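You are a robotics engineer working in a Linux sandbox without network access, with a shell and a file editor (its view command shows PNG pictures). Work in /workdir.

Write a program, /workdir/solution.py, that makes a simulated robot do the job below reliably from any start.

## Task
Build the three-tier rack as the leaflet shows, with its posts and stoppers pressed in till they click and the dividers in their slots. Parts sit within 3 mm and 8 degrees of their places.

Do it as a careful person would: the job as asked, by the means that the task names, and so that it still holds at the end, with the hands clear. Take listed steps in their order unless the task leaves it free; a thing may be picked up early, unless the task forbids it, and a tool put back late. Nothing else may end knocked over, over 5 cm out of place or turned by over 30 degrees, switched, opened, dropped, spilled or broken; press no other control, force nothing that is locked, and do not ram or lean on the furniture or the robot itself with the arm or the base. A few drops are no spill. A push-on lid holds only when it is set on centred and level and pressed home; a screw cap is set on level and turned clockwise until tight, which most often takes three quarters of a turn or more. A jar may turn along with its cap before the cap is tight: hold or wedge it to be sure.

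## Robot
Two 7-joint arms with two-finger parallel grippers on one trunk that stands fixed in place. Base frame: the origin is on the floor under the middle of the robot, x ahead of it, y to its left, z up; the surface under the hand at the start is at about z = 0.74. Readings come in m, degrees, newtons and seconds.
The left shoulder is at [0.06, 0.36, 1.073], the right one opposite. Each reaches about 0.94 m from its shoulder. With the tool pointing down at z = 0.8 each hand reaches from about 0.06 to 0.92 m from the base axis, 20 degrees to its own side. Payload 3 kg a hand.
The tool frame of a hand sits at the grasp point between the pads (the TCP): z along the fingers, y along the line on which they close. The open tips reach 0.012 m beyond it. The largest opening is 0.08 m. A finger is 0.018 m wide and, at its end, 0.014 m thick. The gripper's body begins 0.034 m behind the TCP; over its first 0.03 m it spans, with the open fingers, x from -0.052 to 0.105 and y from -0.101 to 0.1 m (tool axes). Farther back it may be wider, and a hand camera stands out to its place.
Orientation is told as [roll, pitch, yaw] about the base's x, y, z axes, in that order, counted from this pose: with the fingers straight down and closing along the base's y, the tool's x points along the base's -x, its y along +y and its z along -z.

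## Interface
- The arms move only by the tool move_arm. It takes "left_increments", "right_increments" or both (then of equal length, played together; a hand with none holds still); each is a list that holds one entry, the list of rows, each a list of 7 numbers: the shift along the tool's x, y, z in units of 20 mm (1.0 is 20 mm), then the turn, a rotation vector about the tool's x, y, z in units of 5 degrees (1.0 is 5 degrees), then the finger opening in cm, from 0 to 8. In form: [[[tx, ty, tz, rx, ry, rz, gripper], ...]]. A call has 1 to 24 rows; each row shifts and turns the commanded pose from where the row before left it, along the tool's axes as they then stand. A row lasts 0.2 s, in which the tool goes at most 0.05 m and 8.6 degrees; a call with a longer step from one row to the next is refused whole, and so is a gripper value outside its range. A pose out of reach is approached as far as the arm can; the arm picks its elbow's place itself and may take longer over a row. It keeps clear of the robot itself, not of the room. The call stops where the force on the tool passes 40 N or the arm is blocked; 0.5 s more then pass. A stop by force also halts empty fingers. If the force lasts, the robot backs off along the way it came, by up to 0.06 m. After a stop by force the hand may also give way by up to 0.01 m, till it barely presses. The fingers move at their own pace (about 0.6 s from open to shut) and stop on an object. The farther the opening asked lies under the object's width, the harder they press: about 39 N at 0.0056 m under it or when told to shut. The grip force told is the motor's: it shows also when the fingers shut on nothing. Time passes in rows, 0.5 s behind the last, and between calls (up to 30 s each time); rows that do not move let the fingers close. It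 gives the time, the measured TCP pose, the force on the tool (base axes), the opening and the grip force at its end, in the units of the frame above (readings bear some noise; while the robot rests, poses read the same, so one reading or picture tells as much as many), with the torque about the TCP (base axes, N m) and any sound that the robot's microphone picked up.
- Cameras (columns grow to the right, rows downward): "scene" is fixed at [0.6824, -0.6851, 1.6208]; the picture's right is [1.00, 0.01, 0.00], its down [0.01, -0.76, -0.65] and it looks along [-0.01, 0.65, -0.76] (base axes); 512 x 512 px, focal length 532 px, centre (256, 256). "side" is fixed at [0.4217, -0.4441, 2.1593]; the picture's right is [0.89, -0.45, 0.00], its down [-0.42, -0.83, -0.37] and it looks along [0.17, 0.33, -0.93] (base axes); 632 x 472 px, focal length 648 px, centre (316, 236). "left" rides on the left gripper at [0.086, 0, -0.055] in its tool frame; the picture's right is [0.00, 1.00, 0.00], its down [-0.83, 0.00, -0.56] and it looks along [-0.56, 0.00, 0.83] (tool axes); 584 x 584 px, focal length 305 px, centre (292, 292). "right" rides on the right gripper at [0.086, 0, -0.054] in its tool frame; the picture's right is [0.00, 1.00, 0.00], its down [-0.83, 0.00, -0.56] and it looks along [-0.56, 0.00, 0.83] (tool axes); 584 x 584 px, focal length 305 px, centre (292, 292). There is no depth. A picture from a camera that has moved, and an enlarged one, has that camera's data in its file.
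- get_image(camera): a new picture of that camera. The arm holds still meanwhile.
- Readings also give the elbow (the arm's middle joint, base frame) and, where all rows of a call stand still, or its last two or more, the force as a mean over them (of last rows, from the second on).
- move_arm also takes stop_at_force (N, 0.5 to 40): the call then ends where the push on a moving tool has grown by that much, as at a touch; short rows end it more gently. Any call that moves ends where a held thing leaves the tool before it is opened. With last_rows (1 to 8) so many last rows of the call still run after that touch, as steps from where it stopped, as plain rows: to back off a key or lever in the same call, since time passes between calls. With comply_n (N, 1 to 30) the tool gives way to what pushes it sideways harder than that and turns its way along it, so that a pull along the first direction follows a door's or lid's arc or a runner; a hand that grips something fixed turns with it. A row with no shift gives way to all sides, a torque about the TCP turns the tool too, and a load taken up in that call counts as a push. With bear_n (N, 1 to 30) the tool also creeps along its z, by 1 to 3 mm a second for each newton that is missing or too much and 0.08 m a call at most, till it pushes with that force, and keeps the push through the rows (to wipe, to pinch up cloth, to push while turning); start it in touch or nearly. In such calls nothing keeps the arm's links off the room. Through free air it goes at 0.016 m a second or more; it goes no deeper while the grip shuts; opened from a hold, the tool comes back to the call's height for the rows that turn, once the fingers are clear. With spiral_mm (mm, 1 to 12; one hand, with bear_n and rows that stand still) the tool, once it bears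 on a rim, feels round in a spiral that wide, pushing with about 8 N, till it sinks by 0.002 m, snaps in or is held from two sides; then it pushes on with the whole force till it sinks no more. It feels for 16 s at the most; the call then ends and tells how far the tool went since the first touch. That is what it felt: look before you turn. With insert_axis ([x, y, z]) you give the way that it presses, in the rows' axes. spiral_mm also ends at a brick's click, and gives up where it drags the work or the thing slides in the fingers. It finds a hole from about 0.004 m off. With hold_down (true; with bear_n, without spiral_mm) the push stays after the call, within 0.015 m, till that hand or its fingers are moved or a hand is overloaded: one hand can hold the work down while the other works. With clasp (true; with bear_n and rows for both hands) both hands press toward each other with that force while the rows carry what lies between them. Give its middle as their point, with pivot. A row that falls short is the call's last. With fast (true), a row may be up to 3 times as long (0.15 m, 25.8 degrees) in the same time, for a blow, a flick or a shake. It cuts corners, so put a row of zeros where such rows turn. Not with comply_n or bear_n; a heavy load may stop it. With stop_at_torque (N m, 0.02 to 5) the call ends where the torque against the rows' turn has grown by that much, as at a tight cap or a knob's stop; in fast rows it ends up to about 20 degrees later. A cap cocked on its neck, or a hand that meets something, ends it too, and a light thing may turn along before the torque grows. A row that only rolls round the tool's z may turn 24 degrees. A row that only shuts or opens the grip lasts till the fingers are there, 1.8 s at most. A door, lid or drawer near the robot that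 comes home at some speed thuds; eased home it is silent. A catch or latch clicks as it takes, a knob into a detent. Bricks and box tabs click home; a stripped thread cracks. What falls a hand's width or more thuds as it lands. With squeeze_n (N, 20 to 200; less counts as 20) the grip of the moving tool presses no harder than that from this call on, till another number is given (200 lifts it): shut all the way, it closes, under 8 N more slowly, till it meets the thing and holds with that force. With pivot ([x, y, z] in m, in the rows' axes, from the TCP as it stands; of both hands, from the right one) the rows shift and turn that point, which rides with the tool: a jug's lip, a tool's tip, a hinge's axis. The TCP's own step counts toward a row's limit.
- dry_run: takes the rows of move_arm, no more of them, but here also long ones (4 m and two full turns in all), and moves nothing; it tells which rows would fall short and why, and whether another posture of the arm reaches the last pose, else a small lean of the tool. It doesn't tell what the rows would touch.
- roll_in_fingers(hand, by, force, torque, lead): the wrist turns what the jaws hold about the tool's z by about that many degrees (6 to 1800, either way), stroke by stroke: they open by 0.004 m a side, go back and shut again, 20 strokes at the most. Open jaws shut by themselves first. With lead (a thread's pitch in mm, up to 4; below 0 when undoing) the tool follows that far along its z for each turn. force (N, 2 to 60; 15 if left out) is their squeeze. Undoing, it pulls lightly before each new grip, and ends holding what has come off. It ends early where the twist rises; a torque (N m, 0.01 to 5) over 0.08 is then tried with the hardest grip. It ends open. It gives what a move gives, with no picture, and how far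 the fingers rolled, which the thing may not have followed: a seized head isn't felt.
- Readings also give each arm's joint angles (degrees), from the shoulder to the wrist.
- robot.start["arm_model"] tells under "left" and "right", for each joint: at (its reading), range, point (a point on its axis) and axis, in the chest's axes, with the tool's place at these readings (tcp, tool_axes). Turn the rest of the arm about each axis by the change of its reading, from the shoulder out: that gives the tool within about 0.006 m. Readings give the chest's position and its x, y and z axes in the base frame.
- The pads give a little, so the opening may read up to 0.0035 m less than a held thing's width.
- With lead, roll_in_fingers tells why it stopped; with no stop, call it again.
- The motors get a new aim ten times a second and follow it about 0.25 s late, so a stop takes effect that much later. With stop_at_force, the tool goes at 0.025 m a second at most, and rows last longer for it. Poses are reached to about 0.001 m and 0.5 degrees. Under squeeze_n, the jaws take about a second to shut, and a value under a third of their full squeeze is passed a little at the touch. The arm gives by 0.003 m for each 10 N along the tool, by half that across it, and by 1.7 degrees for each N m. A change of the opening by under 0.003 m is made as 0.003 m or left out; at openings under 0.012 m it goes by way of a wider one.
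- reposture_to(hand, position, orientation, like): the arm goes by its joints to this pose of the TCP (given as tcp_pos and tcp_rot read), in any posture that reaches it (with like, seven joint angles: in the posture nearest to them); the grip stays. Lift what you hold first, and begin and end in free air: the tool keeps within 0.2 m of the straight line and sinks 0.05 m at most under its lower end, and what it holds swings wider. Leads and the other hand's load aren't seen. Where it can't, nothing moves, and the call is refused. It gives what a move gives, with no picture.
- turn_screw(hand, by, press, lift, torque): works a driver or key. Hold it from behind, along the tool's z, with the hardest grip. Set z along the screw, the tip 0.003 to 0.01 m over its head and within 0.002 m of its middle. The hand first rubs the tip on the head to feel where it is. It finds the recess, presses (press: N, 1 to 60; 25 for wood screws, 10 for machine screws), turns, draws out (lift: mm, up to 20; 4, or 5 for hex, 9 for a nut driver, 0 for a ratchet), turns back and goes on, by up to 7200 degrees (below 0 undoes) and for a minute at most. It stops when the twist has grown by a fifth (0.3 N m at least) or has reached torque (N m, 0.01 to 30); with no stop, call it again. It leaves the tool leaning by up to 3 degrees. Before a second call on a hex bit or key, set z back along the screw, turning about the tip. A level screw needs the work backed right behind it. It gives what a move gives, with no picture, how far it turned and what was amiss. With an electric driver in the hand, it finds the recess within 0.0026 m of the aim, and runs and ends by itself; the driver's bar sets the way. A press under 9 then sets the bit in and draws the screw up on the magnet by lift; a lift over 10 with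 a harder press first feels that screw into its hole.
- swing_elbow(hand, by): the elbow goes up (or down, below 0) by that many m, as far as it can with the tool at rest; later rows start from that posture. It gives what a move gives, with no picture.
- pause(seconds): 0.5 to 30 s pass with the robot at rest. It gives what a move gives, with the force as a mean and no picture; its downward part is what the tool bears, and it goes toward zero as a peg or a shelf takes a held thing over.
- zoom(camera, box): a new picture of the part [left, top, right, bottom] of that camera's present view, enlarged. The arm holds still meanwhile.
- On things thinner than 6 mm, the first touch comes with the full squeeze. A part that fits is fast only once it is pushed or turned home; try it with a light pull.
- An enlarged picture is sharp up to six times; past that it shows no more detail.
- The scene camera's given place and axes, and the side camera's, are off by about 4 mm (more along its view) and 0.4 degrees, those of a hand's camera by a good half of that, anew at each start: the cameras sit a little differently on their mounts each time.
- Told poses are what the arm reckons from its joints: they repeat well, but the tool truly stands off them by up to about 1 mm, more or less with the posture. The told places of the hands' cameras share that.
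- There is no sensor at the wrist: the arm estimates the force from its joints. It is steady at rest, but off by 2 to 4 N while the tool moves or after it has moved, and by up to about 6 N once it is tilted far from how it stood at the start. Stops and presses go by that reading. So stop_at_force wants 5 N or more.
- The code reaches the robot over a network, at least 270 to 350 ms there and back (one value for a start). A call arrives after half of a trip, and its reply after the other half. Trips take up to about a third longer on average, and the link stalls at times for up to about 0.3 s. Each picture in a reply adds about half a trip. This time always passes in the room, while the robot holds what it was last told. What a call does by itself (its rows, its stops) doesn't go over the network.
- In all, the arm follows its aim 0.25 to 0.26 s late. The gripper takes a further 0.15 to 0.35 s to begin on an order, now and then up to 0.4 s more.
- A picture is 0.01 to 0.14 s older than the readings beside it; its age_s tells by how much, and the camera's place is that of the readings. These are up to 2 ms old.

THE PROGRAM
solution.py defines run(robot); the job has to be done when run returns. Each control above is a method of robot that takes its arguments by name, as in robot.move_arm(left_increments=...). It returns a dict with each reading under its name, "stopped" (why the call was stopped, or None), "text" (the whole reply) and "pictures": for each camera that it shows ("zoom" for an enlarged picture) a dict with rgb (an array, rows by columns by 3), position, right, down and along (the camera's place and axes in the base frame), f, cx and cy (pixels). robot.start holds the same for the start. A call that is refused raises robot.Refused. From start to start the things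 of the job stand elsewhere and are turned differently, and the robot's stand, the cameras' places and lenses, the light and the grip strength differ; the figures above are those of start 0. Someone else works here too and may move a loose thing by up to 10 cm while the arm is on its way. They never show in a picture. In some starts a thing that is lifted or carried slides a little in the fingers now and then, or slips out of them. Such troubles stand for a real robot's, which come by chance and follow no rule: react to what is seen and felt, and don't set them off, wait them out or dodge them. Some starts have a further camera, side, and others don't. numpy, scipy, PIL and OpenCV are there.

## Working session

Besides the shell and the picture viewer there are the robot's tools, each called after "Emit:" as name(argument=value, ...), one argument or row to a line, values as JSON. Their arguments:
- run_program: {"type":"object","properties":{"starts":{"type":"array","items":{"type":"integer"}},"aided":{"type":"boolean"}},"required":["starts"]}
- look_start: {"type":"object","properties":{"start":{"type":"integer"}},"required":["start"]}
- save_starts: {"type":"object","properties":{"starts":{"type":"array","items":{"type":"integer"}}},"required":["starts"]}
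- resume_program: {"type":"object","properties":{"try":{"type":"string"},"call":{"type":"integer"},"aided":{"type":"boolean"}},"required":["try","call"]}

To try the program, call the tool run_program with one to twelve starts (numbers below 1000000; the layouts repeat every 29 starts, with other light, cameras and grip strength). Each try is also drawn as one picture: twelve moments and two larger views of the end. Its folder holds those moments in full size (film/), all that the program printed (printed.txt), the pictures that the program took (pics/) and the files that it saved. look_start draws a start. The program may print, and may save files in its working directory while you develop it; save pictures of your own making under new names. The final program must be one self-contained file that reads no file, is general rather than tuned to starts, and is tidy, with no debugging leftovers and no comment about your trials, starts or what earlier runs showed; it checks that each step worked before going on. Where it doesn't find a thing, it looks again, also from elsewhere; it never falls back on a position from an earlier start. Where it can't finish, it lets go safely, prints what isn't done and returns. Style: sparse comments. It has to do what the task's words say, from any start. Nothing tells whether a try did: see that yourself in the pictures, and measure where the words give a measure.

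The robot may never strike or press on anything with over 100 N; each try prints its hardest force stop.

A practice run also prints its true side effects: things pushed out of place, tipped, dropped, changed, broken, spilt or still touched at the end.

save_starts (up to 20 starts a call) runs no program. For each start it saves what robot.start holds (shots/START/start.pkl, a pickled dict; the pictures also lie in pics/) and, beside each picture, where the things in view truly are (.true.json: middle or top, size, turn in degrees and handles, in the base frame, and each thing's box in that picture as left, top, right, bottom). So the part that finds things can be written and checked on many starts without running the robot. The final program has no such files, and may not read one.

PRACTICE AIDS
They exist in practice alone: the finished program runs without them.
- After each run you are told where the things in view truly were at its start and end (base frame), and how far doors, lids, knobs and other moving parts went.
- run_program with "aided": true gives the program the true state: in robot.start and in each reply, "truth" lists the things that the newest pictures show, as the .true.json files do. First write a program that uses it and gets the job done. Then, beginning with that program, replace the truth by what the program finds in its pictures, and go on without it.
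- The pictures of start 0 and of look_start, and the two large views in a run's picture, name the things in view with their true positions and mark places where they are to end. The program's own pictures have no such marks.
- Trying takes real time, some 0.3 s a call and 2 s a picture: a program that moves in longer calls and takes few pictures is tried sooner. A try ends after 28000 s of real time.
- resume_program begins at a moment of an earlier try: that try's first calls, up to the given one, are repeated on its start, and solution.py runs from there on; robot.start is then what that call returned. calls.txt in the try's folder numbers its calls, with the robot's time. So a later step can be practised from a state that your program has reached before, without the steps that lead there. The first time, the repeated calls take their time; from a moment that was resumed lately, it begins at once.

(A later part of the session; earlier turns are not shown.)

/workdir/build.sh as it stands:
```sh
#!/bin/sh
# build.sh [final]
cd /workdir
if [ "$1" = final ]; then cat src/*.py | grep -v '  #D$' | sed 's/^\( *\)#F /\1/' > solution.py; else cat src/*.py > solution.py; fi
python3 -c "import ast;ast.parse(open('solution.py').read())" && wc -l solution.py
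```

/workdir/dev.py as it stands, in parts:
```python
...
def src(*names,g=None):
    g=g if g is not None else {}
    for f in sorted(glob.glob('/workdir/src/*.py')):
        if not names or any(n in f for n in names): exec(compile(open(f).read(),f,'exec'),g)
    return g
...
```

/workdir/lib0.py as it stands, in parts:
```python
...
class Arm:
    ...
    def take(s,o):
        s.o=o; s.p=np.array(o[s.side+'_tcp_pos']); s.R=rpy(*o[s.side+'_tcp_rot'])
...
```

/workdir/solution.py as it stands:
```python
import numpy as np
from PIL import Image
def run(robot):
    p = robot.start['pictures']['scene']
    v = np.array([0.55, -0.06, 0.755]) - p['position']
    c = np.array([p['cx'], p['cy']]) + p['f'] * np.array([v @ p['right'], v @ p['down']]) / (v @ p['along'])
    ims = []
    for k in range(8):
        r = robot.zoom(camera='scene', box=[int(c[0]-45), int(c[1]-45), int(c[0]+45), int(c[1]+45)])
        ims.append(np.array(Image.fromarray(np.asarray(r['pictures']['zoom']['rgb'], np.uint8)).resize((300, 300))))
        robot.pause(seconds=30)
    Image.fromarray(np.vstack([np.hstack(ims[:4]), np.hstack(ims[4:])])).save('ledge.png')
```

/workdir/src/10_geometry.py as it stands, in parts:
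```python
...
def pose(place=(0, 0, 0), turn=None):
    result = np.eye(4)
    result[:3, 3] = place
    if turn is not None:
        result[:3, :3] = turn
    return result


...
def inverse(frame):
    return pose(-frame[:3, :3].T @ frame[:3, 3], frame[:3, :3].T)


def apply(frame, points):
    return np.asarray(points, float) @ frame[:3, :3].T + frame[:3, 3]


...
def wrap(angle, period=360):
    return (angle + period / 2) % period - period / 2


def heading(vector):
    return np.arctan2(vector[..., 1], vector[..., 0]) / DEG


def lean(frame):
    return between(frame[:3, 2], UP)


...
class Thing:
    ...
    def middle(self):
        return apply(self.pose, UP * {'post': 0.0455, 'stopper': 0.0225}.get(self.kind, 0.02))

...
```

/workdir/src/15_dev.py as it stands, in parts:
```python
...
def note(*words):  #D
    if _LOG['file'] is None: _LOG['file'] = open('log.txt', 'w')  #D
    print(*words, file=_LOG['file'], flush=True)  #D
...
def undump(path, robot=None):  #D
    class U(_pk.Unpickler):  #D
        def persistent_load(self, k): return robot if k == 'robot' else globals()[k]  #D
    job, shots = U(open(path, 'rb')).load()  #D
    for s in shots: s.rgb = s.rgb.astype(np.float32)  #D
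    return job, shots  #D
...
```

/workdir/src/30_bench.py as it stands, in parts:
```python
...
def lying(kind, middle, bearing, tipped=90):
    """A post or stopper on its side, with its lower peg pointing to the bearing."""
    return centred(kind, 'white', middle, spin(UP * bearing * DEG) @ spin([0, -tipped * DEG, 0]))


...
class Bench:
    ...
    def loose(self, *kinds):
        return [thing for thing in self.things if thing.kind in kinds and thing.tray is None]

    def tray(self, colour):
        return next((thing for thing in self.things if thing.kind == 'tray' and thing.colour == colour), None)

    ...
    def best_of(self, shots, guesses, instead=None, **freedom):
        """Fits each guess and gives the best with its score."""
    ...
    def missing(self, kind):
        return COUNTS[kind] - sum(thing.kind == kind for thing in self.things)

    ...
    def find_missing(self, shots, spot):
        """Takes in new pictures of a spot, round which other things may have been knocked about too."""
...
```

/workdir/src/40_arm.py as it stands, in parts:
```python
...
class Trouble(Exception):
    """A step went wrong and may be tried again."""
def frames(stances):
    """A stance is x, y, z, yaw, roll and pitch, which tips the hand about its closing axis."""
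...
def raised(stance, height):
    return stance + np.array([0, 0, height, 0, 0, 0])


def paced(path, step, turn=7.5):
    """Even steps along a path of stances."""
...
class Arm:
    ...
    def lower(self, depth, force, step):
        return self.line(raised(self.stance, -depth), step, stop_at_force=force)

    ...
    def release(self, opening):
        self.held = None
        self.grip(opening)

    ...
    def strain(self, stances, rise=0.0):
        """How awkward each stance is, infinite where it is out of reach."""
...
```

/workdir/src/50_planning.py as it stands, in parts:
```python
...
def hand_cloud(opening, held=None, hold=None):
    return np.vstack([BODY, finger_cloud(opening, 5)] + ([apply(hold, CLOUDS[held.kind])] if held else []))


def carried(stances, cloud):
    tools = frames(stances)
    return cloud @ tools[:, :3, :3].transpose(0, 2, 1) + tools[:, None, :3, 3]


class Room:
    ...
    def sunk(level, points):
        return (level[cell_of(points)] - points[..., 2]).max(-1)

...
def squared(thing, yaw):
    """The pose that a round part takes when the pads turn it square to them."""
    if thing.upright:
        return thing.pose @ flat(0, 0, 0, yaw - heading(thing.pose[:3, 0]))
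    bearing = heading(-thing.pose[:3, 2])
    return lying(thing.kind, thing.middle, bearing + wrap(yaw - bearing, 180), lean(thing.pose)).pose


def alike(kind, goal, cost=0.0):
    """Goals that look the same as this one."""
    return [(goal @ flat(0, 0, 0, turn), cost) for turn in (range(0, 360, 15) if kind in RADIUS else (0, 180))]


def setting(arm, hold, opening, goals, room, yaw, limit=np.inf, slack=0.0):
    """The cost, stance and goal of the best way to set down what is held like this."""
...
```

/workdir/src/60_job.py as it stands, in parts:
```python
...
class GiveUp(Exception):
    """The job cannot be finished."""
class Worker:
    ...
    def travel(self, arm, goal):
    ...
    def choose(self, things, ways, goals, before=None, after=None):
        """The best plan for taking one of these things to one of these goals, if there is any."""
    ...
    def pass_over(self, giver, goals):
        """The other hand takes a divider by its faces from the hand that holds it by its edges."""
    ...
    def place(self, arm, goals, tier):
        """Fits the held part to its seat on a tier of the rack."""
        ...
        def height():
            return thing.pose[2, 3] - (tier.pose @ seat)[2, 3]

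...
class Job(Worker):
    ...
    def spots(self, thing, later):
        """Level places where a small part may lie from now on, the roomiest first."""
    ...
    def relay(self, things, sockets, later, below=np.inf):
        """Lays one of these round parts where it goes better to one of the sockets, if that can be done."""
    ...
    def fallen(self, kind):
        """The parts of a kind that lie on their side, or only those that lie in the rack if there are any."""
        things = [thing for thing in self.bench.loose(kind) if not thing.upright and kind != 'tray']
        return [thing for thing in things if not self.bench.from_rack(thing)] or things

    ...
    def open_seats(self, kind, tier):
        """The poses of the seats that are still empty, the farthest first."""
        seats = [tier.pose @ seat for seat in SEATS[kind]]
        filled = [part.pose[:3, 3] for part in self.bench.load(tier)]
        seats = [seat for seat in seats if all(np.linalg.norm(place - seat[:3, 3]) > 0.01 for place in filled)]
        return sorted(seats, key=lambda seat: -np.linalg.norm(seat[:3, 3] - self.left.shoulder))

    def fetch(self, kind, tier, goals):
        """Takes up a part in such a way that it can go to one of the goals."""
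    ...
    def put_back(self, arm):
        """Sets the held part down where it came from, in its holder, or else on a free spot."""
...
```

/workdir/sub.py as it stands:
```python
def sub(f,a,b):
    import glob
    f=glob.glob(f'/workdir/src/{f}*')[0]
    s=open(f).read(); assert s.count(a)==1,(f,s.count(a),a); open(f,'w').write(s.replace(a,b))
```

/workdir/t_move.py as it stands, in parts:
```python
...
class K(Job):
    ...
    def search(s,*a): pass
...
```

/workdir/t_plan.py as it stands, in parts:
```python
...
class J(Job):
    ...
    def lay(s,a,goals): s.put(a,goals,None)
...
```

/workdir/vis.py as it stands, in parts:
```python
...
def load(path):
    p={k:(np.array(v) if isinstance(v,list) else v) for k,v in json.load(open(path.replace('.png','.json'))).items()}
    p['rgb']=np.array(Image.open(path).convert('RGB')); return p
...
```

View /workdir/runs/025_start106/ledge.png

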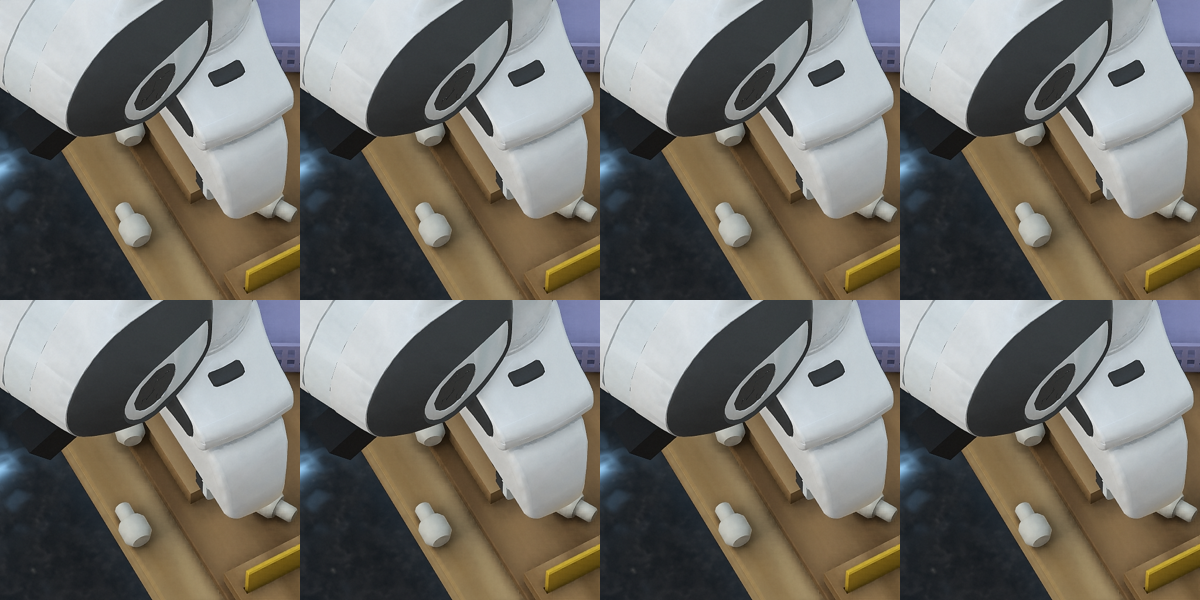

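View /workdir/runs/024_start106/v001_at_divider.jpg

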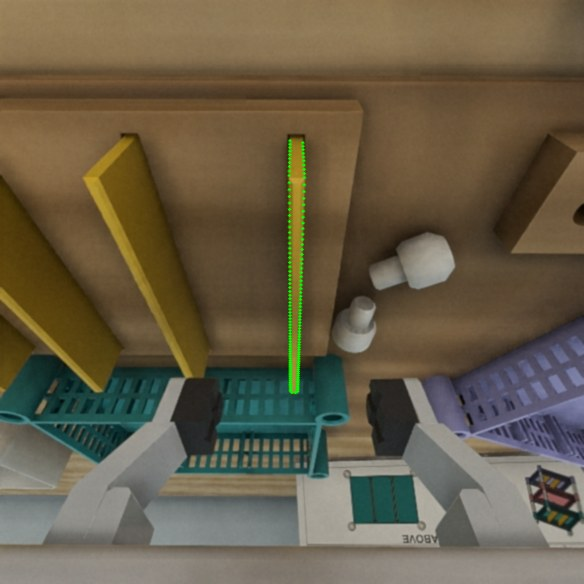

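```bash
cd /workdir; cat sub.py; rm -rf /workdir/bak; mkdir -p bak; cp -r src bak/src_a; cat > e.py <<'E'
from sub import sub
# grasp / pick
sub('60', '''    def pick(self, plan):
        arm, thing''', '''    def grasp(self, plan):
        arm, thing''')
sub('60', '''        arm.take(thing, plan.opening)
        arm.go(paced([arm.stance, raised(arm.stance, 0.03)], 0.008))
        return arm
''', '''        arm.take(thing, plan.opening)

    def pick(self, plan):
        self.grasp(plan)
        plan.arm.lift(0.03, 0.008)
        return plan.arm
''')
sub('60', "arm.go(paced([arm.stance, raised(arm.stance, 0.035)], 0.01))", "arm.lift(0.035)")
sub('60', "arm.go(paced([arm.stance, raised(arm.stance, 0.04)], 0.01))", "arm.lift(0.04)")
sub('60', "arm.go(paced([arm.stance, raised(arm.stance, depth + 0.007 - height())], 0.008))", "arm.lift(depth + 0.007 - height(), 0.008)")
sub('60', '''            for force in (16, 24, 32):
                if not arm.clicked:
                    arm.lower(0.004 + force * 0.6 * MM, force, 0.0012)
''', '''            arm.press()
''')
sub('60', '''        arm.ease()
        arm.release(arm.clearance)
        thing.pose, thing.tray = tier.pose @ seat, tier
        arm.go(paced([arm.stance, raised(arm.stance, 0.045)], 0.012))
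''', '''        self.leave(arm, tier, tier.pose @ seat)
''')
sub('60', '''    def seated(self, shots, thing):''', '''    @staticmethod
    def leave(arm, tier, seat):
        thing = arm.held
        arm.ease()
        arm.release(arm.clearance)
        thing.pose, thing.tray = seat, tier
        arm.lift(0.045, 0.012)

    def press_in(self, thing, tier, seat):
        """Presses home a part that has fallen into its socket, where it may have clicked already."""
        plan = self.choose([thing], grips, None)
        if plan is None:
            raise Trouble(f'the {thing} in the socket is out of reach')
        self.grasp(plan)
        plan.arm.press()
        note(f'   pressed in to {(thing.pose[2, 3] - seat[2, 3]) * 1000:.1f} mm, clicked', plan.arm.clicked)  #D
        if not plan.arm.clicked and thing.pose[2, 3] - seat[2, 3] > 3.5 * MM:
            raise Trouble(f'the {thing} does not click')
        self.leave(plan.arm, tier, seat)

    def seated(self, shots, thing):''')
sub('40', '''    def ease(self):''', '''    def lift(self, height, step=0.01):
        self.go(paced([self.stance, raised(self.stance, height)], step))

    def press(self):
        """Pushes down harder and harder till something clicks."""
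        for force in (16, 24, 32):
            if not self.clicked:
                self.lower(0.004 + force * 0.6 * MM, force, 0.0012)

    def ease(self):''')
sub('60', '''            if arm:
                self.put_back(arm)
            if not bench.load(base):
''', '''            if arm:
                self.put_back(arm)
            for thing, seat in itertools.product(bench.loose(kind), self.open_seats(kind, tier)):
                if kind in RADIUS and (np.abs(thing.pose - seat)[:3, 3] < (4 * MM, 4 * MM, PEG)).all():
                    return self.press_in(thing, tier, seat)
            if not bench.load(base):
''')
# hunt
sub('60', '''        things = self.bench.loose(kind)
        if kind == 'tray':
            things = [thing for thing in things if TRAYS.index(thing.colour) == TRAYS.index(tier.colour) + 1]
        if not things:
            self.search([])
            raise Trouble(f'a {kind} is not to be found')
''', '''        things = self.bench.loose(kind)
        if kind == 'tray':
            things = [thing for thing in things if TRAYS.index(thing.colour) == TRAYS.index(tier.colour) + 1]
        if not things:
            raise Trouble(f'a {kind} has gone out of sight')
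''')
sub('60', '''        bench = self.bench
        base, tier = bench.tray(TRAYS[0]), bench.tray(colour)
        if tier is None or base is None:
            self.search([])
            raise Trouble(f'the {colour} tray is not to be found')
''', '''        bench = self.bench
        self.hunt('tray')
        if not bench.loose(kind):
            self.hunt(kind)
        base, tier = bench.tray(TRAYS[0]), bench.tray(colour)
''')
sub('60', '''    def review(self):''', '''    def hunt(self, kind):
        """Looks farther afield if a part of this kind is still missing."""
        for xs, ys in (((-0.02, 0.26), (0, 0.45, -0.45)), ((0.04, 0.17), (0.16, -0.16, 0.36, -0.36))):
            if self.bench.missing(kind):
                self.search([apply(self.bench.kit.pose, (x, y, 0))[:2] for y in ys for x in xs])
        if self.bench.missing(kind):
            raise GiveUp(f'a {kind} is not to be found')

    def review(self):''')
sub('60', '''        while spots and len(visited) < 9 and any(''', '''        most = len(spots) + 4
        while spots and len(visited) < most and any(''')
# inverted stopper
sub('30', '''        return [lying(kind, middle, bearing) for bearing in range(0, 360, 45)] + [lying(kind, middle, 0, 0)]''',
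 '''        return ([lying(kind, middle, bearing) for bearing in range(0, 360, 45)]
                + [lying(kind, middle, 0, tipped) for tipped in (0, 180)])''')
sub('60', '''        kind, goals = things[0].kind, []
        if self.choose(things, seizes, None) is None:
            return False
        for spot, bearing in itertools.product(self.spots(things[0], later), range(-20, 340, 90)):
            ghost = [lying(kind, spot, bearing)]
            onward = self.choose(ghost, grips, sockets, later, later)
            cost = min(onward.cost, 7) if onward else 8 if self.choose(ghost, seizes, None, later) else np.inf
            goals += [(lying(kind, spot, bearing + turn).pose, 2 * cost + abs(turn) / 60)
                      for turn in (-30, 0, 30) if cost < below]
        goals += [(pose(4 * MM * UP) @ goal, cost + 3) for goal, cost in goals]
        plan = self.choose(things, seizes, goals) if goals else None
''', '''        kind, goals, easiest = things[0].kind, [], self.choose(things, seizes, None)
        if easiest is None:
            return False
        # A stopper that stands on its head is only tipped so far that it falls on its side.
        manners = [(0, 90, 0), (4 * MM, 90, 3)] + [(4 * MM, 112, 5)] * int(lean(easiest.thing.pose) > 140)
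        for spot, bearing in itertools.product(self.spots(easiest.thing, later), range(-20, 340, 90)):
            ghost = [lying(kind, spot, bearing)]
            onward = self.choose(ghost, grips, sockets, later, later)
            cost = min(onward.cost, 7) if onward else 8 if self.choose(ghost, seizes, None, later) else np.inf
            if cost < below:
                cost = 2 * cost + 5 * abs(spot[1] - easiest.thing.middle[1]) + 1.5 * self.bench.in_front(spot)
                goals += [(lying(kind, spot + rise * UP, bearing + turn, tipped).pose, cost + extra + abs(turn) / 60)
                          for rise, tipped, extra in manners for turn in (-30, 0, 30)]
        plan = goals and (self.choose([easiest.thing], seizes, goals) or self.choose(things, seizes, goals))
''')
sub('60', '''            self.lay(self.pick(plan), goals)
        return plan is not None

    def work_free''', '''            self.lay(self.pick(plan), goals)
        return bool(plan)

    def work_free''')
sub('30', '''    def heights(self, things):''', '''    def in_front(self, point):
        """Whether no holder stands between a point and the table's near edge."""
        return apply(inverse(self.kit.pose), point)[0] < 0.115

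    def heights(self, things):''')
sub('60', '''            arm = self.pass_over(arm, goals)
        self.place(arm, goals, tier)
''', '''            arm = self.pass_over(arm, goals)
        if kind == 'stopper' and bench.in_front(arm.held.middle):
            self.draw_in(arm)
        return self.place(arm, goals, tier)
''')
sub('60', '''    def drag(self, arm, thing, press, shift):''', '''    def draw_in(self, arm):
        """Carries a part low to behind the holders, from where it would not roll off the table."""
        room, cloud, best = self.room(), hand_cloud(arm.opening, arm.held, arm.hold), (np.inf, None)
        for x, y in itertools.product((0.13, 0.17), np.arange(-0.34, 0.35, 0.04)):
            stance = np.append(apply(self.bench.kit.pose, (x, y, 0))[:2], arm.stance[2:])
            stance[2] += max(room.sunk(room.wide, carried(stance, cloud)[0]) + LIFT, 0)
            cost = arm.strain(stance, 0.1)[0] + 10 * np.linalg.norm(stance - arm.stance)
            if cost < best[0] and np.vstack(self.way(arm, stance, room))[:, 2].max() < BOARD + 0.11:
                best = cost, stance
        note('   draw in', round(float(best[0]), 1), best[1] is not None and st(best[1]))  #D
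        if best[1] is not None:
            self.travel(arm, best[1])

    def drag(self, arm, thing, press, shift):''')
E
python3 e.py; ./build.sh; ls runs/024_start104/*.pkl | tail -22 | xargs -n1 basename | tr '\n' ' '; cat t_move.py | head -40
```

```text
def sub(f,a,b):
    import glob
    f=glob.glob(f'/workdir/src/{f}*')[0]
    s=open(f).read(); assert s.count(a)==1,(f,s.count(a),a); open(f,'w').write(s.replace(a,b))
2314 solution.py
job0319.pkl job0365.pkl job0405.pkl job0441.pkl job0486.pkl job0538.pkl job0582.pkl job0668.pkl job0702.pkl job0739.pkl job0774.pkl job0817.pkl job0911.pkl job0962.pkl job1070.pkl search049_1.pkl search061_1.pkl trouble0838.pkl trouble1159.pkl trouble1175.pkl trouble1215.pkl trouble1247.pkl # kinematic rehearsal: min-norm arm, no vision
import sys
_a=sys.argv[1:]; sys.argv[1:]=[]
exec(open('/workdir/t_plan.py').read().split("if __name__")[0].replace("def make(n):","def make(n,J=J,Rb=Rb):"))
G['note_picture']=lambda *a:None
class Fake:
    class Refused(Exception): pass
    def __init__(s,n):
        s.start=pickle.load(open(f'/workdir/shots/{n}/start.pkl','rb')); s.k={d:Arm(s,d) for d in('left','right')}
        s.q={d:a.joints.copy() for d,a in s.k.items()}; s.w={d:.08 for d in s.k}; s.t=0; s.calls=s.reps=0; s.size=.018; s.worst=np.zeros(5); s.job=None; s.close=(1,)
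    def tool(s,d): return s.k[d].chest@s.k[d].linkage(s.q[d])[0]
    def reply(s,text=''):
        r={'t':s.t,'text':text,'stopped':None}
        for d in s.k:
            T=s.tool(d); r.update({d+'_tcp_pos':T[:3,3],d+'_tcp_rot':Rotation.from_matrix(T[:3,:3]@DOWN).as_euler('xyz',degrees=True),d+'_joint angles':s.q[d],d+'_force':[0,0,0],d+'_grip_width':s.w[d]})
        return r
    def links(s,d):
        a=s.k[d]; frame,P=a.chest,[]
        for angle,point,axis in zip(s.q[d]-a.model['at'],a.model['point'],a.model['axis']):
            P.append(apply(frame,point)); turn=spin(unit(axis)*angle*DEG); frame=frame@pose(point-turn@point,turn)
        return np.array(P)
    def move_arm(s,left_increments=None,right_increments=None,**o):
        d='left' if left_increments else 'right'; rows=(left_increments or right_increments)[0]; a=s.k[d]; T=s.tool(d); lo,hi=a.model['range'].T
        assert len(rows)<=24
        top=cv2.dilate(s.job.bench.heights([t for t in s.job.bench.things if t is not s.job.left.held and t is not s.job.right.held]),disc(.002)) if len(rows)>3 else None
        if top is not None: I=np.argwhere(top[::2,::2]>.8)*2; O=np.column_stack([FLOOR[I[:,0],I[:,1]],top[I[:,0],I[:,1]]])
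        for r in rows:
            assert np.linalg.norm(r[:3])*.02<=.0501 and np.linalg.norm(r[3:6])*5<=8.6,r
            T=T@pose(np.array(r[:3])*.02,spin(np.array(r[3:6])*5*DEG)); g=inverse(a.chest)@T
            q=a.solved(s.q[d],g)
            if (q<lo).any() or (q>hi).any(): q=np.clip(a.solved(np.clip(q,lo,hi),g,(q>lo)&(q<hi)),lo,hi)
            s.q[d]=q; s.worst=np.maximum(s.worst,[abs(q[2]),abs(q[4]),-q[5]+100,q[3],abs(q[6]+45)])
            if abs(q[2])>58 or abs(q[4])>115 or q[5]<4 or abs(q[6]+45)>162: G['note']('ODD',d,st(stance_of(T,0.)),np.rint(q))
            if top is not None and len(O):
                P=s.links(d); pts=P[4]+np.linspace(0,1,8)[:,None]*(P[3]-P[4])
                D=np.linalg.norm(np.concatenate([pts[:,None,:2]-O[:,:2],np.maximum(pts[:,None,2:]-O[:,2:],0)],-1),axis=2)
                s.close=min(s.close,(round(D.min(),3),round(s.t),d,int(D.min(1).argmin())))
        s.w[d]=max(rows[-1][6]/100,s.size if rows[-1][6]==0 else 0); s.t+=.2*len(rows)+.9; s.calls+=1
        return s.reply('click' if o.get('stop_at_force')==16 else '')
    def reposture_to(s,hand,position,orientation,like):
```

```bash
cd /workdir; cat > t_a.py <<'E'
from dev import *
G=src(); globals().update(G); G['note']=print
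job,shots=undump('runs/024_start104/search061_1.pkl')
job.bench.find_missing(shots,np.array([0.736,0.1112]))
for t in job.bench.loose('stopper'): print(t.middle,lean(t.pose))
tier=job.bench.tray('teal'); goals=[g for s in job.open_seats('stopper',tier) for g in alike('stopper',s)]
def pick(plan):
    print('PICK',plan.arm.side,st(plan.pick),plan.cost,plan.opening)
    hold=inverse(frames(plan.pick)[0])@squared(plan.thing,plan.pick[3])
    c,s,g=setting(plan.arm,hold,plan.opening,plan.goals,job.room(plan.thing),plan.pick[3],slack=SLACK); print(c,st(s),lean(g)); raise SystemExit
job.pick=pick
job.fetch('stopper',tier,goals)
E
time python3 t_a.py; tail -25 t_move.py | cut -c1-220
```

```text
   rack moved [0.0, 0.0, 0.0, 0.0, 0.0, 0.0]
   stray stopper 303 [0.7268 0.1159 0.7668] [24.0, 24.0, 52.0] 0.85 [0.7271 0.1152 0.7586] lean 179
   stray stopper 27 [0.6359 0.0496 0.7851] [8.0, 44.0, 36.0] 0.00 [0.6454 0.0439 0.7885] lean 111
   stray stopper 21 [0.576  0.1305 0.8683] [16.0, 12.0, 16.0] 0.27 [0.5542 0.1251 0.8361] lean 90
   stray stopper 16 [0.6265 0.0857 0.771 ] [4.0, 8.0, 36.0] 0.61 [0.6364 0.0778 0.7547] lean 177
   stray stopper 16 [0.675  0.1158 1.0655] [28.0, 20.0, 4.0] 0.00 [0.6895 0.1161 1.0924] lean 122
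[0.7271 0.1152 0.7586] 178.9370049450673
relay stopper 504 [2.0, 2.6, 2.9, 3.0, 3.1, 3.1, 3.2, 3.3] None
                s.close=min(s.close,(round(D.min(),3),round(s.t),d,int(D.min(1).argmin())))
        s.w[d]=max(rows[-1][6]/100,s.size if rows[-1][6]==0 else 0); s.t+=.2*len(rows)+.9; s.calls+=1
        return s.reply('click' if o.get('stop_at_force')==16 else '')
    def reposture_to(s,hand,position,orientation,like):
        a=s.k[hand]; g=inverse(a.chest)@pose(position,Rotation.from_euler('xyz',orientation,degrees=True).as_matrix()@DOWN); q=np.array(like)
        for _ in range(8): q=a.solved(q,g)
        s.q[hand]=q; s.t+=1.7; s.reps+=1; return s.reply()
Arm.shot=lambda *a:None
class K(Job):
    def pick(s,p): s.left.robot.size={'divider':.004,'tray':.003,'post':.018,'stopper':.022}[p.thing.kind]; return Job.pick(s,p)
    def confirm(s,*a): pass
    def survey(s): pass
    def inspect(s,*a): pass
    def seated(s,*a): return True
    def search(s,*a): pass
    def watch(s,*a):
        w=Job.watch(s,*a); s.out+=[] if w else ['nowatch']; return w
for n in map(int,_a):
    j=make(n,K,Fake); r=j.left.robot; r.job=j; t0=time.time(); G['_LOG']['file']=open(f'/tmp/move{n}.txt','w')
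    try:
        for t in j.bench.loose('stopper')[:2]+j.bench.loose('post')[:1]: j.look_round(*t.middle[:2])
        j.build(); j.withdraw()
    except GiveUp as e: j.out.append('FAIL')
    r.worst[2]=100-r.worst[2]
    print(n,f'{time.time()-t0:.0f}s sim {r.t:.0f} calls {r.calls} rep {r.reps} q3,q5,q6,q4,q7',np.rint(r.worst),'close',r.close,*j.out,flush=True)Traceback (most recent call last):
  File "/workdir/t_a.py", line 12, in <module>
    job.fetch('stopper',tier,goals)
    ~~~~~~~~~^^^^^^^^^^^^^^^^^^^^^^
  File "/workdir/src/60_job.py", line 686, in fetch
    raise Trouble(f'no {kind} can be brought to its place')
Trouble: no stopper can be brought to its place

real	0m9.889s
user	0m10.449s
sys	0m0.320s
```

```bash
cd /workdir; cat > e.py <<'E'
from sub import sub
sub('30', '''        return ([lying(kind, middle, bearing) for bearing in range(0, 360, 45)]
                + [lying(kind, middle, 0, tipped) for tipped in (0, 180)])''', '''        return [lying(kind, middle, bearing) for bearing in range(0, 360, 45)] + [lying(kind, middle, 0, 0)]''')
sub('30', '''                results.append(self.best_of(shots, [thing], rise=6, tilt=5))
''', '''                results.append(self.best_of(shots, [thing], rise=6, tilt=5))
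                if kind == 'stopper' and thing.upright:
                    # On its head it looks the same but for the peg.
                    flipped = self.best_of(shots, [lying(kind, thing.middle, 0, 180)], rise=6, tilt=1)
                    results[-1] = flipped if flipped[1] > results[-1][1] - 0.08 else results[-1]
''')
sub('50', '''            turns = thing.kind in RADIUS and (thing.upright or abs(wrap(pick[3] - heading(thing.pose[:3, 2]), 180)) < 50)
''', '''            turns = thing.kind in RADIUS and abs(frames(pick)[0, :3, 1] @ thing.pose[:3, 2]) < 0.77
''')
sub('60', '''        raise Trouble(f'no {kind} can be brought to its place')''', '''        any(map(self.work_free, self.fallen(kind)))
        raise Trouble(f'no {kind} can be brought to its place')''')
E
python3 e.py; time python3 t_a.py
```

```text
   rack moved [0.0, 0.0, 0.0, 0.0, 0.0, 0.0]
   stray stopper 303 [0.7268 0.1159 0.7668] [24.0, 24.0, 52.0] 0.84 [0.7271 0.1152 0.7586] lean 2
   stray stopper 27 [0.6359 0.0496 0.7851] [8.0, 44.0, 36.0] 0.00 [0.6454 0.0439 0.7885] lean 111
   stray stopper 21 [0.576  0.1305 0.8683] [16.0, 12.0, 16.0] 0.27 [0.5542 0.1251 0.8361] lean 90
   stray stopper 16 [0.6265 0.0857 0.771 ] [4.0, 8.0, 36.0] 0.43 [0.6363 0.0779 0.7605] lean 0
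   stray stopper 16 [0.675  0.1158 1.0655] [28.0, 20.0, 4.0] 0.00 [0.6895 0.1161 1.0924] lean 122
[0.7272 0.1152 0.7586] 178.8269485129256
relay stopper 504 [2.0, 2.6, 2.9, 3.0, 3.1, 3.1, 3.2, 3.3] 13.4
PICK left (0.7279 0.1202 0.7646 81.6 0.0 45.0) 13.406570000212938 0.03321931195276322
9.218185335275098 (0.5897 0.2818 0.7816 -110.0 0.0 -43.8) 89.99999999999999
real	0m9.350s
user	0m9.950s
sys	0m0.310s
```

```bash
cd /workdir; cp benches.pkl /tmp/; sed -i 's/def pick(s,p): \(.*\); return Job.pick(s,p)/def pick(s,p): \1; return Job.pick(s,p)/' t_move.py; (timeout 560 python3 t_move.py 1 7 14 19 22 > /tmp/o1.txt 2>&1 &) ; timeout 560 python3 t_move.py 9 13 18 21 28 > /tmp/o2.txt 2>&1; sleep 15; cat /tmp/o1.txt /tmp/o2.txt; for n in 1 7 14 19 22 9 13 18 21 28; do echo == $n; grep 'draw in\|^pick white stopper\|^relay' /tmp/move$n.txt | cut -c1-110 | sed 's/^relay.*/relay/' | tr '\n' ';' | sed 's/pick white stopper at \[[^]]*\]//g; s/  */ /g'; echo; done
```

```text
Traceback (most recent call last):
  File "/workdir/t_move.py", line 58, in <module>
    j.build(); j.withdraw()
    ~~~~~~~^^
  File "/workdir/src/60_job.py", line 769, in build
    self.persist(self.fill, *self.unfinished()[0])
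    ~~~~~~~~~~~~^^^^^^^^^^^^^^^^^^^^^^^^^^^^^^^^^^
  File "/workdir/src/60_job.py", line 751, in persist
    return step(*arguments)
  File "/workdir/src/60_job.py", line 704, in fill
    self.set_base()
    ~~~~~~~~~~~~~^^
  File "/workdir/src/60_job.py", line 642, in set_base
    stuck = self.clear_stoppers()
  File "/workdir/src/60_job.py", line 610, in clear_stoppers
    if not self.relay([stopper], sockets, self.finished(self.site, others)) and needed:
           ~~~~~~~~~~^^^^^^^^^^^^^^^^^^^^^^^^^^^^^^^^^^^^^^^^^^^^^^^^^^^^^^
  File "/workdir/src/60_job.py", line 538, in relay
    for spot, bearing in itertools.product(self.spots(easiest.thing, later), range(-20, 340, 90)):
                                           ~~~~~~~~~~^^^^^^^^^^^^^^^^^^^^^^
  File "/workdir/src/60_job.py", line 517, in spots
    even &= ((top < BOARD + MM) | (np.abs(top - HOLDER) < MM)) & (cv2.erode(self.bench.bare, disc(0.014)) > 0)
                                                                  ~~~~~~~~~^^^^^^^^^^^^^^^^^^^^^^^^^^^^^^
cv2.error: OpenCV(4.12.0) :-1: error: (-5:Bad argument) in function 'erode'
> Overload resolution failed:
>  - src data type = bool is not supported
>  - Expected Ptr<cv::UMat> for argument 'src'

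Traceback (most recent call last):
  File "/workdir/t_move.py", line 58, in <module>
    j.build(); j.withdraw()
    ~~~~~~~^^
  File "/workdir/src/60_job.py", line 769, in build
    self.persist(self.fill, *self.unfinished()[0])
    ~~~~~~~~~~~~^^^^^^^^^^^^^^^^^^^^^^^^^^^^^^^^^^
  File "/workdir/src/60_job.py", line 751, in persist
    return step(*arguments)
  File "/workdir/src/60_job.py", line 704, in fill
    self.set_base()
    ~~~~~~~~~~~~~^^
  File "/workdir/src/60_job.py", line 642, in set_base
    stuck = self.clear_stoppers()
  File "/workdir/src/60_job.py", line 610, in clear_stoppers
    if not self.relay([stopper], sockets, self.finished(self.site, others)) and needed:
           ~~~~~~~~~~^^^^^^^^^^^^^^^^^^^^^^^^^^^^^^^^^^^^^^^^^^^^^^^^^^^^^^
  File "/workdir/src/60_job.py", line 538, in relay
    for spot, bearing in itertools.product(self.spots(easiest.thing, later), range(-20, 340, 90)):
                                           ~~~~~~~~~~^^^^^^^^^^^^^^^^^^^^^^
  File "/workdir/src/60_job.py", line 517, in spots
    even &= ((top < BOARD + MM) | (np.abs(top - HOLDER) < MM)) & (cv2.erode(self.bench.bare, disc(0.014)) > 0)
                                                                  ~~~~~~~~~^^^^^^^^^^^^^^^^^^^^^^^^^^^^^^
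cv2.error: OpenCV(4.12.0) :-1: error: (-5:Bad argument) in function 'erode'
> Overload resolution failed:
>  - src data type = bool is not supported
>  - Expected Ptr<cv::UMat> for argument 'src'

== 1

== 7

== 14

== 19

== 22
relay; right cost 12.79 (0.9223 -0.2052 0.7626 167.4 0.0 45.0);relay; right cost 7.30 (0.8879 -0.1425 0.7571 182.6 0.0 22.0); right cost 0.41 (0.5901 -0.1213 0.7785 30.0 0.0 0.0); right cost 2.14 (0.6787 -0.4638 0.7820 100.0 0.0 30.0); right cost 2.59 (0.5751 -0.4717 0.7821 100.0 0.0 -38.0); left cost 4.03 (0.5353 -0.1144 0.7574 -160.7 0.0 45.0);
== 9

== 13
relay; right cost 1.68 (0.6925 -0.2640 0.7627 -81.9 0.0 0.0); right cost 1.37 (0.5216 -0.1456 0.7582 110.8 0.0 30.0); right cost 1.93 (0.6457 -0.3349 0.7816 100.0 0.0 -22.0); right cost 3.07 (0.5728 -0.2497 0.7655 68.1 0.0 -22.0);relay; right cost 1.81 (0.6098 0.0422 0.7627 86.0 0.0 0.0); left cost 2.13 (0.6093 0.1496 0.7821 -20.0 0.0 38.0);
== 18

== 21
relay; right cost 3.92 (0.7339 0.1108 0.7708 -95.8 0.0 38.0);relay; left cost 3.91 (0.7298 -0.1257 0.7665 -174.6 0.0 30.0);relay; left cost 2.81 (0.7310 -0.0370 0.7665 -171.5 0.0 38.0); right cost 1.91 (0.6279 0.1158 0.7574 160.0 0.0 45.0); right cost 2.45 (0.6307 -0.2752 0.7562 160.0 0.0 -12.0); right cost 4.16 (0.6308 -0.1545 0.7546 10.0 0.0 0.0);relay; left cost 4.95 (0.6671 0.1068 0.7665 74.7 0.0 30.0); left cost 2.53 (0.6814 0.2723 0.7821 -110.0 0.0 38.0);
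== 28
 left cost 3.60 (0.6535 -0.0687 0.7618 -95.2 0.0 0.0);relay; right cost 3.00 (0.7683 -0.0808 0.7644 89.9 0.0 -22.0); right cost 2.35 (0.6599 -0.2508 0.7821 70.0 0.0 38.0);relay; left cost 2.74 (0.6839 0.2029 0.7643 86.3 0.0 22.0); left cost 2.46 (0.6843 0.3943 0.7819 -110.0 0.0 45.0);relay; right cost 2.49 (0.6233 0.0733 0.7595 144.7 0.0 30.0); right cost 2.75 (0.6664 -0.1987 0.7819 -50.0 0.0 45.0);grep: /tmp/move7.txt: No such file or directory
grep: /tmp/move14.txt: No such file or directory
grep: /tmp/move19.txt: No such file or directory
grep: /tmp/move18.txt: No such file or directory
```

```bash
cd /workdir; grep -n bare t_plan.py; rm /tmp/move*.txt; sed -i 's/j=make(n,K,Fake);/j=make(n,K,Fake); j.bench.bare=j.bench.bare.astype(np.uint8); G["DROPS"]={}; G["dump"]=lambda *a:None;/' t_move.py; cat > mv.sh <<'E'
for n in "$@"; do echo -n "== $n "; grep 'draw in\|^pick white stopper\|^relay' /tmp/move$n.txt | cut -c1-110 | sed 's/^relay.*/R/; s/pick white stopper at \[[^]]*\] \(.\)[a-z]* cost/\1/; s/draw in/IN/; s/\(0\.[0-9][0-9]\)[0-9][0-9]/\1/g; s/\.[0-9] -*0.0 / /' | tr '\n' ';' | sed 's/  */ /g'; echo; done
E
(timeout 560 python3 t_move.py 1 7 14 19 22 > /tmp/o1.txt 2>&1 &) ; timeout 560 python3 t_move.py 9 13 18 21 28 > /tmp/o2.txt 2>&1; sleep 15; cat /tmp/o1.txt /tmp/o2.txt | tail -20; sh mv.sh 1 7 14 19 22 9 13 18 21 28
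```

```text
30:        th,kit,leaf,b.bare=B[n]; b.things=[Thing(*t) for t in th]; b.find_kit()
33:        loc=(FLOOR-b.kit.pose[:2,3])@b.kit.pose[:2,:2]; b.bare=(loc[...,0]>-.08)&(abs(loc[...,1])<.42)
1 52s sim 951 calls 369 rep 66 q3,q5,q6,q4,q7 [ 50.  84.  11. 142. 146.] close (np.float64(0.112), 933, 'left', 0)
7 49s sim 845 calls 332 rep 50 q3,q5,q6,q4,q7 [ 47.  82.  13. 140. 138.] close (np.float64(0.107), 713, 'left', 0)
14 46s sim 822 calls 318 rep 50 q3,q5,q6,q4,q7 [ 46.  89.  19. 143. 107.] close (np.float64(0.131), 561, 'right', 0)
19 51s sim 823 calls 328 rep 48 q3,q5,q6,q4,q7 [ 48.  85.  11. 142. 153.] close (np.float64(0.108), 805, 'left', 0)
22 37s sim 819 calls 312 rep 53 q3,q5,q6,q4,q7 [ 54.  87.  12. 149. 154.] close (np.float64(0.118), 357, 'right', 0)
9 56s sim 906 calls 345 rep 71 q3,q5,q6,q4,q7 [ 47.  76.  -1. 143. 136.] close (np.float64(0.126), 741, 'left', 0)
13 41s sim 828 calls 327 rep 49 q3,q5,q6,q4,q7 [ 52.  94.  15. 154. 145.] close (np.float64(0.139), 339, 'left', 0)
18 63s sim 900 calls 371 rep 53 q3,q5,q6,q4,q7 [ 47.  80.  15. 143. 151.] close (np.float64(0.133), 368, 'right', 0)
21 50s sim 999 calls 374 rep 73 q3,q5,q6,q4,q7 [ 42.  78.  12. 132. 145.] close (np.float64(0.105), 977, 'right', 0)
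28 43s sim 930 calls 355 rep 71 q3,q5,q6,q4,q7 [ 51.  90.   8. 145. 150.] close (np.float64(0.101), 914, 'left', 0)
== 1 R;l 4.61 (0.70 0.04 0.76 -84 22.0);l 2.29 (0.67 -0.02 0.78 -170 45.0); IN inf False;R;r 0.86 (0.76 -0.23 0.76 -120 30.0);r 1.68 (0.66 -0.34 0.78 70 38.0); IN 4.8 (0.80 -0.42 0.81 70 38.0);R;r 4.36 (0.70 -0.20 0.76 -49 12.0);r 2.39 (0.66 -0.34 0.78 70 30.0); IN 2.9 (0.80 -0.42 0.81 70 30.0);R;l 4.82 (0.63 0.13 0.75 -8 12.0);l 2.54 (0.68 0.23 0.78 -110 30.0); IN inf False;
== 7 R;l 4.57 (0.63 -0.11 0.76 -22 -12.0);r 1.94 (0.58 0.00 0.78 160 38.0); IN inf False;l 3.54 (0.59 0.09 0.77 -151 30.0); IN inf False;R;l 2.09 (0.53 0.09 0.75 -188 -12.0);l 2.27 (0.60 0.18 0.78 -20 30.0); IN inf False;R;r 6.05 (0.63 -0.19 0.76 -68 38.0);r 2.38 (0.60 -0.25 0.78 70 12.0); IN 1.5 (0.70 -0.34 0.81 70 12.0);
== 14 r 2.90 (0.70 -0.18 0.76 81 -12.0); IN 0.5 (0.72 -0.22 0.79 81 -12.0);r 2.96 (0.63 -0.18 0.76 79 0.0); IN 1.0 (0.72 -0.22 0.79 79 -0.0);R;l 2.49 (0.56 -0.15 0.76 -103 -22.0);l 2.16 (0.58 0.18 0.78 -110 30.0); IN inf False;R;l 3.65 (0.63 -0.06 0.76 11 0.0);r 2.43 (0.58 -0.03 0.78 160 30.0); IN inf False;
== 19 r 2.91 (0.61 -0.13 0.76 118 0.0); IN 1.8 (0.72 -0.26 0.79 118 0.0);R;l 1.81 (0.52 -0.09 0.75 -1 12.0);l 1.69 (0.56 0.14 0.76 -110 30.0); IN inf False;R;r 1.60 (0.66 -0.15 0.76 84 -12.0);r 2.00 (0.61 -0.21 0.78 -20 45.0); IN inf False;R;l 5.15 (0.55 -0.02 0.76 1 -12.0);l 2.28 (0.58 0.22 0.78 -110 30.0); IN inf False;
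== 22 R;r 17.83 (0.91 -0.20 0.75 182 30.0);R;r 7.85 (0.88 -0.14 0.76 2 -22.0);r 0.41 (0.59 -0.12 0.77 30 0.0); IN inf False;r 1.93 (0.79 -0.37 0.76 70 -22.0);r 3.16 (0.57 -0.28 0.76 70 12.0); IN inf False;l 4.03 (0.53 -0.11 0.75 -160 45.0); IN inf False;
== 9 R;r 3.56 (0.66 -0.14 0.76 100 0.0);r 2.29 (0.77 -0.12 0.76 -110 45.0);R;l 3.41 (0.57 -0.12 0.76 -96 0.0);l 1.71 (0.58 0.23 0.78 -110 45.0); IN 2.3 (0.71 0.35 0.81 -110 45.0);R;l 2.09 (0.63 0.14 0.76 -72 0.0);l 2.22 (0.59 0.23 0.78 -20 30.0); IN 2.3 (0.71 0.31 0.81 -20 30.0);R;l 3.94 (0.53 0.12 0.75 -6 12.0);r 3.07 (0.57 0.24 0.78 160 30.0); IN inf False;
== 13 R;r 3.74 (0.69 -0.25 0.76 83 12.0);r 2.13 (0.52 -0.14 0.75 110 12.0); IN inf False;r 2.40 (0.57 -0.24 0.76 68 -22.0); IN 2.3 (0.73 -0.37 0.79 68 -22.0);r 3.26 (0.59 -0.06 0.78 160 45.0); IN inf False;R;l 3.89 (0.60 0.04 0.76 -94 -22.0);l 2.50 (0.65 0.11 0.78 70 38.0); IN 1.2 (0.72 0.10 0.81 70 38.0);
== 18 R;r 3.20 (0.71 -0.19 0.76 119 12.0);r 2.36 (0.63 -0.02 0.78 -20 -30.0); IN inf False;R;l 4.48 (0.57 -0.13 0.75 12 12.0);l 1.61 (0.63 0.24 0.78 -110 45.0); IN inf False;R;l 5.45 (0.58 -0.19 0.75 -150 22.0);l 2.21 (0.63 0.24 0.78 -110 30.0); IN 1.6 (0.77 0.25 0.81 -110 30.0);R;l 6.27 (0.66 0.08 0.76 -96 -22.0);R;l 2.90 (0.70 0.14 0.77 -50 0.0);r 2.89 (0.65 0.19 0.78 160 45.0); IN inf False;
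== 21 R;l 6.23 (0.73 0.11 0.77 -95 38.0);R;r 3.31 (0.73 -0.12 0.76 155 22.0);R;l 5.39 (0.73 -0.04 0.76 -216 22.0);r 2.22 (0.66 -0.19 0.76 70 -22.0); IN 1.9 (0.81 -0.26 0.79 70 -22.0);r 2.58 (0.68 -0.10 0.78 -20 -30.0); IN inf False;l 3.41 (0.67 0.00 0.78 10 -22.0); IN inf False;R;l 5.48 (0.66 0.11 0.76 74 22.0);r 3.87 (0.69 0.21 0.78 40 -30.0); IN inf False;
== 28 R;l 6.60 (0.76 -0.07 0.76 -75 -22.0);l 2.57 (0.67 0.02 0.78 10 -30.0); IN inf False;l 3.60 (0.65 -0.06 0.76 -95 0.0); IN inf False;R;l 4.19 (0.61 0.07 0.75 -35 0.0);l 2.68 (0.69 0.33 0.78 -110 22.0); IN 1.5 (0.82 0.36 0.81 -110 22.0);R;l 5.24 (0.68 0.20 0.76 86 22.0);l 3.97 (0.75 0.30 0.78 70 30.0); IN 3.8 (0.81 0.28 0.81 70 30.0);
```

```bash
cd /workdir; cat > e.py <<'E'
from sub import sub
sub('60', '''        for x, y in itertools.product((0.13, 0.17), np.arange(-0.34, 0.35, 0.04)):
            stance = np.append(apply(self.bench.kit.pose, (x, y, 0))[:2], arm.stance[2:])
''', '''        for x, y, kept in itertools.product((0.13, 0.17), np.arange(-0.34, 0.35, 0.04), (0, 1)):
            stance = np.append(apply(self.bench.kit.pose, (x, y, 0))[:2], arm.stance[2:] * (1, 1, 1, kept))
''')
sub('60', "10 * np.linalg.norm(stance - arm.stance)", "10 * np.linalg.norm((stance - arm.stance)[:3])")
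E
python3 e.py; (timeout 560 python3 t_move.py 1 7 14 19 22 > /tmp/o1.txt 2>&1 &) ; timeout 560 python3 t_move.py 9 13 18 21 28 > /tmp/o2.txt 2>&1; sleep 15; cat /tmp/o1.txt /tmp/o2.txt | tail -20; sh mv.sh 1 7 14 19 22 9 13 18 21 28 | sed 's/R;[lr] [0-9.]* ([^)]*);/R /g'
```

```text
1 55s sim 955 calls 368 rep 70 q3,q5,q6,q4,q7 [ 49.  84.  15. 142. 146.] close (np.float64(0.112), 936, 'left', 0)
7 51s sim 847 calls 334 rep 50 q3,q5,q6,q4,q7 [ 47.  82.  13. 140. 138.] close (np.float64(0.107), 713, 'left', 0)
14 47s sim 820 calls 317 rep 50 q3,q5,q6,q4,q7 [ 44.  90.  19. 143. 107.] close (np.float64(0.125), 566, 'right', 0)
19 52s sim 826 calls 328 rep 49 q3,q5,q6,q4,q7 [ 44.  85.  11. 142. 154.] close (np.float64(0.108), 808, 'left', 0)
22 42s sim 819 calls 312 rep 53 q3,q5,q6,q4,q7 [ 54.  87.  12. 149. 154.] close (np.float64(0.118), 357, 'right', 0)
9 57s sim 905 calls 345 rep 71 q3,q5,q6,q4,q7 [ 47.  76.  -1. 143. 136.] close (np.float64(0.126), 741, 'left', 0)
13 43s sim 830 calls 328 rep 50 q3,q5,q6,q4,q7 [ 52.  94.  15. 154. 145.] close (np.float64(0.139), 339, 'left', 0)
18 62s sim 902 calls 371 rep 54 q3,q5,q6,q4,q7 [ 40.  80.  15. 143. 151.] close (np.float64(0.133), 368, 'right', 0)
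21 49s sim 999 calls 374 rep 73 q3,q5,q6,q4,q7 [ 42.  78.  12. 132. 145.] close (np.float64(0.105), 977, 'right', 0)
28 47s sim 930 calls 354 rep 72 q3,q5,q6,q4,q7 [ 51.  90.   8. 145. 150.] close (np.float64(0.101), 914, 'left', 0)
== 1 R l 2.29 (0.67 -0.02 0.78 -170 45.0); IN inf False;R r 1.68 (0.66 -0.34 0.78 70 38.0); IN 1.6 (0.80 -0.34 0.81 70 0.0);R r 2.39 (0.66 -0.34 0.78 70 30.0); IN 1.6 (0.80 -0.34 0.81 70 0.0);R l 2.54 (0.68 0.23 0.78 -110 30.0); IN 2.0 (0.81 0.25 0.81 -110 0.0);
== 7 R r 1.94 (0.58 0.00 0.78 160 38.0); IN inf False;l 3.54 (0.59 0.09 0.77 -151 30.0); IN inf False;R l 2.27 (0.60 0.18 0.78 -20 30.0); IN 1.3 (0.73 0.21 0.81 -20 0.0);R r 2.38 (0.60 -0.25 0.78 70 12.0); IN 1.2 (0.70 -0.30 0.81 70 0.0);
== 14 r 2.90 (0.70 -0.18 0.76 81 -12.0); IN 0.5 (0.72 -0.22 0.80 81 -0.0);r 2.96 (0.63 -0.18 0.76 79 0.0); IN 1.0 (0.72 -0.22 0.79 79 -0.0);R l 2.16 (0.58 0.18 0.78 -110 30.0); IN inf False;R r 2.43 (0.58 -0.03 0.78 160 30.0); IN inf False;
== 19 r 2.91 (0.61 -0.13 0.76 118 0.0); IN 1.8 (0.72 -0.26 0.79 118 0.0);R l 1.69 (0.56 0.14 0.76 -110 30.0); IN inf False;R r 2.00 (0.61 -0.21 0.78 -20 45.0); IN 1.1 (0.72 -0.22 0.81 -20 0.0);R l 2.28 (0.58 0.22 0.78 -110 30.0); IN inf False;
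== 22 R R r 0.41 (0.59 -0.12 0.77 30 0.0); IN inf False;r 1.93 (0.79 -0.37 0.76 70 -22.0);r 3.16 (0.57 -0.28 0.76 70 12.0); IN inf False;l 4.03 (0.53 -0.11 0.75 -160 45.0); IN inf False;
== 9 R r 2.29 (0.77 -0.12 0.76 -110 45.0);R l 1.71 (0.58 0.23 0.78 -110 45.0); IN 1.5 (0.71 0.27 0.81 -110 0.0);R l 2.22 (0.59 0.23 0.78 -20 30.0); IN 1.3 (0.71 0.23 0.81 -20 0.0);R r 3.07 (0.57 0.24 0.78 160 30.0); IN inf False;
== 13 R r 2.13 (0.52 -0.14 0.75 110 12.0); IN inf False;r 2.40 (0.57 -0.24 0.76 68 -22.0); IN 2.3 (0.73 -0.37 0.79 68 -22.0);r 3.26 (0.59 -0.06 0.78 160 45.0); IN inf False;R l 2.50 (0.65 0.11 0.78 70 38.0); IN 1.0 (0.72 0.14 0.81 70 0.0);
== 18 R r 2.36 (0.63 -0.02 0.78 -20 -30.0); IN inf False;R l 1.61 (0.63 0.24 0.78 -110 45.0); IN 1.5 (0.77 0.25 0.81 -110 0.0);R l 2.21 (0.63 0.24 0.78 -110 30.0); IN 1.5 (0.77 0.25 0.81 -110 0.0);R R r 2.89 (0.65 0.19 0.78 160 45.0); IN inf False;
== 21 R R R r 2.22 (0.66 -0.19 0.76 70 -22.0); IN 1.9 (0.81 -0.26 0.79 70 -22.0);r 2.58 (0.68 -0.10 0.78 -20 -30.0); IN inf False;l 3.41 (0.67 0.00 0.78 10 -22.0); IN inf False;R r 3.87 (0.69 0.21 0.78 40 -30.0); IN inf False;
== 28 R l 2.57 (0.67 0.02 0.78 10 -30.0); IN inf False;l 3.60 (0.65 -0.06 0.76 -95 0.0); IN inf False;R l 2.68 (0.69 0.33 0.78 -110 22.0); IN 1.5 (0.82 0.36 0.81 -110 22.0);R l 3.97 (0.75 0.30 0.78 70 30.0); IN 1.3 (0.82 0.32 0.81 70 0.0);
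```

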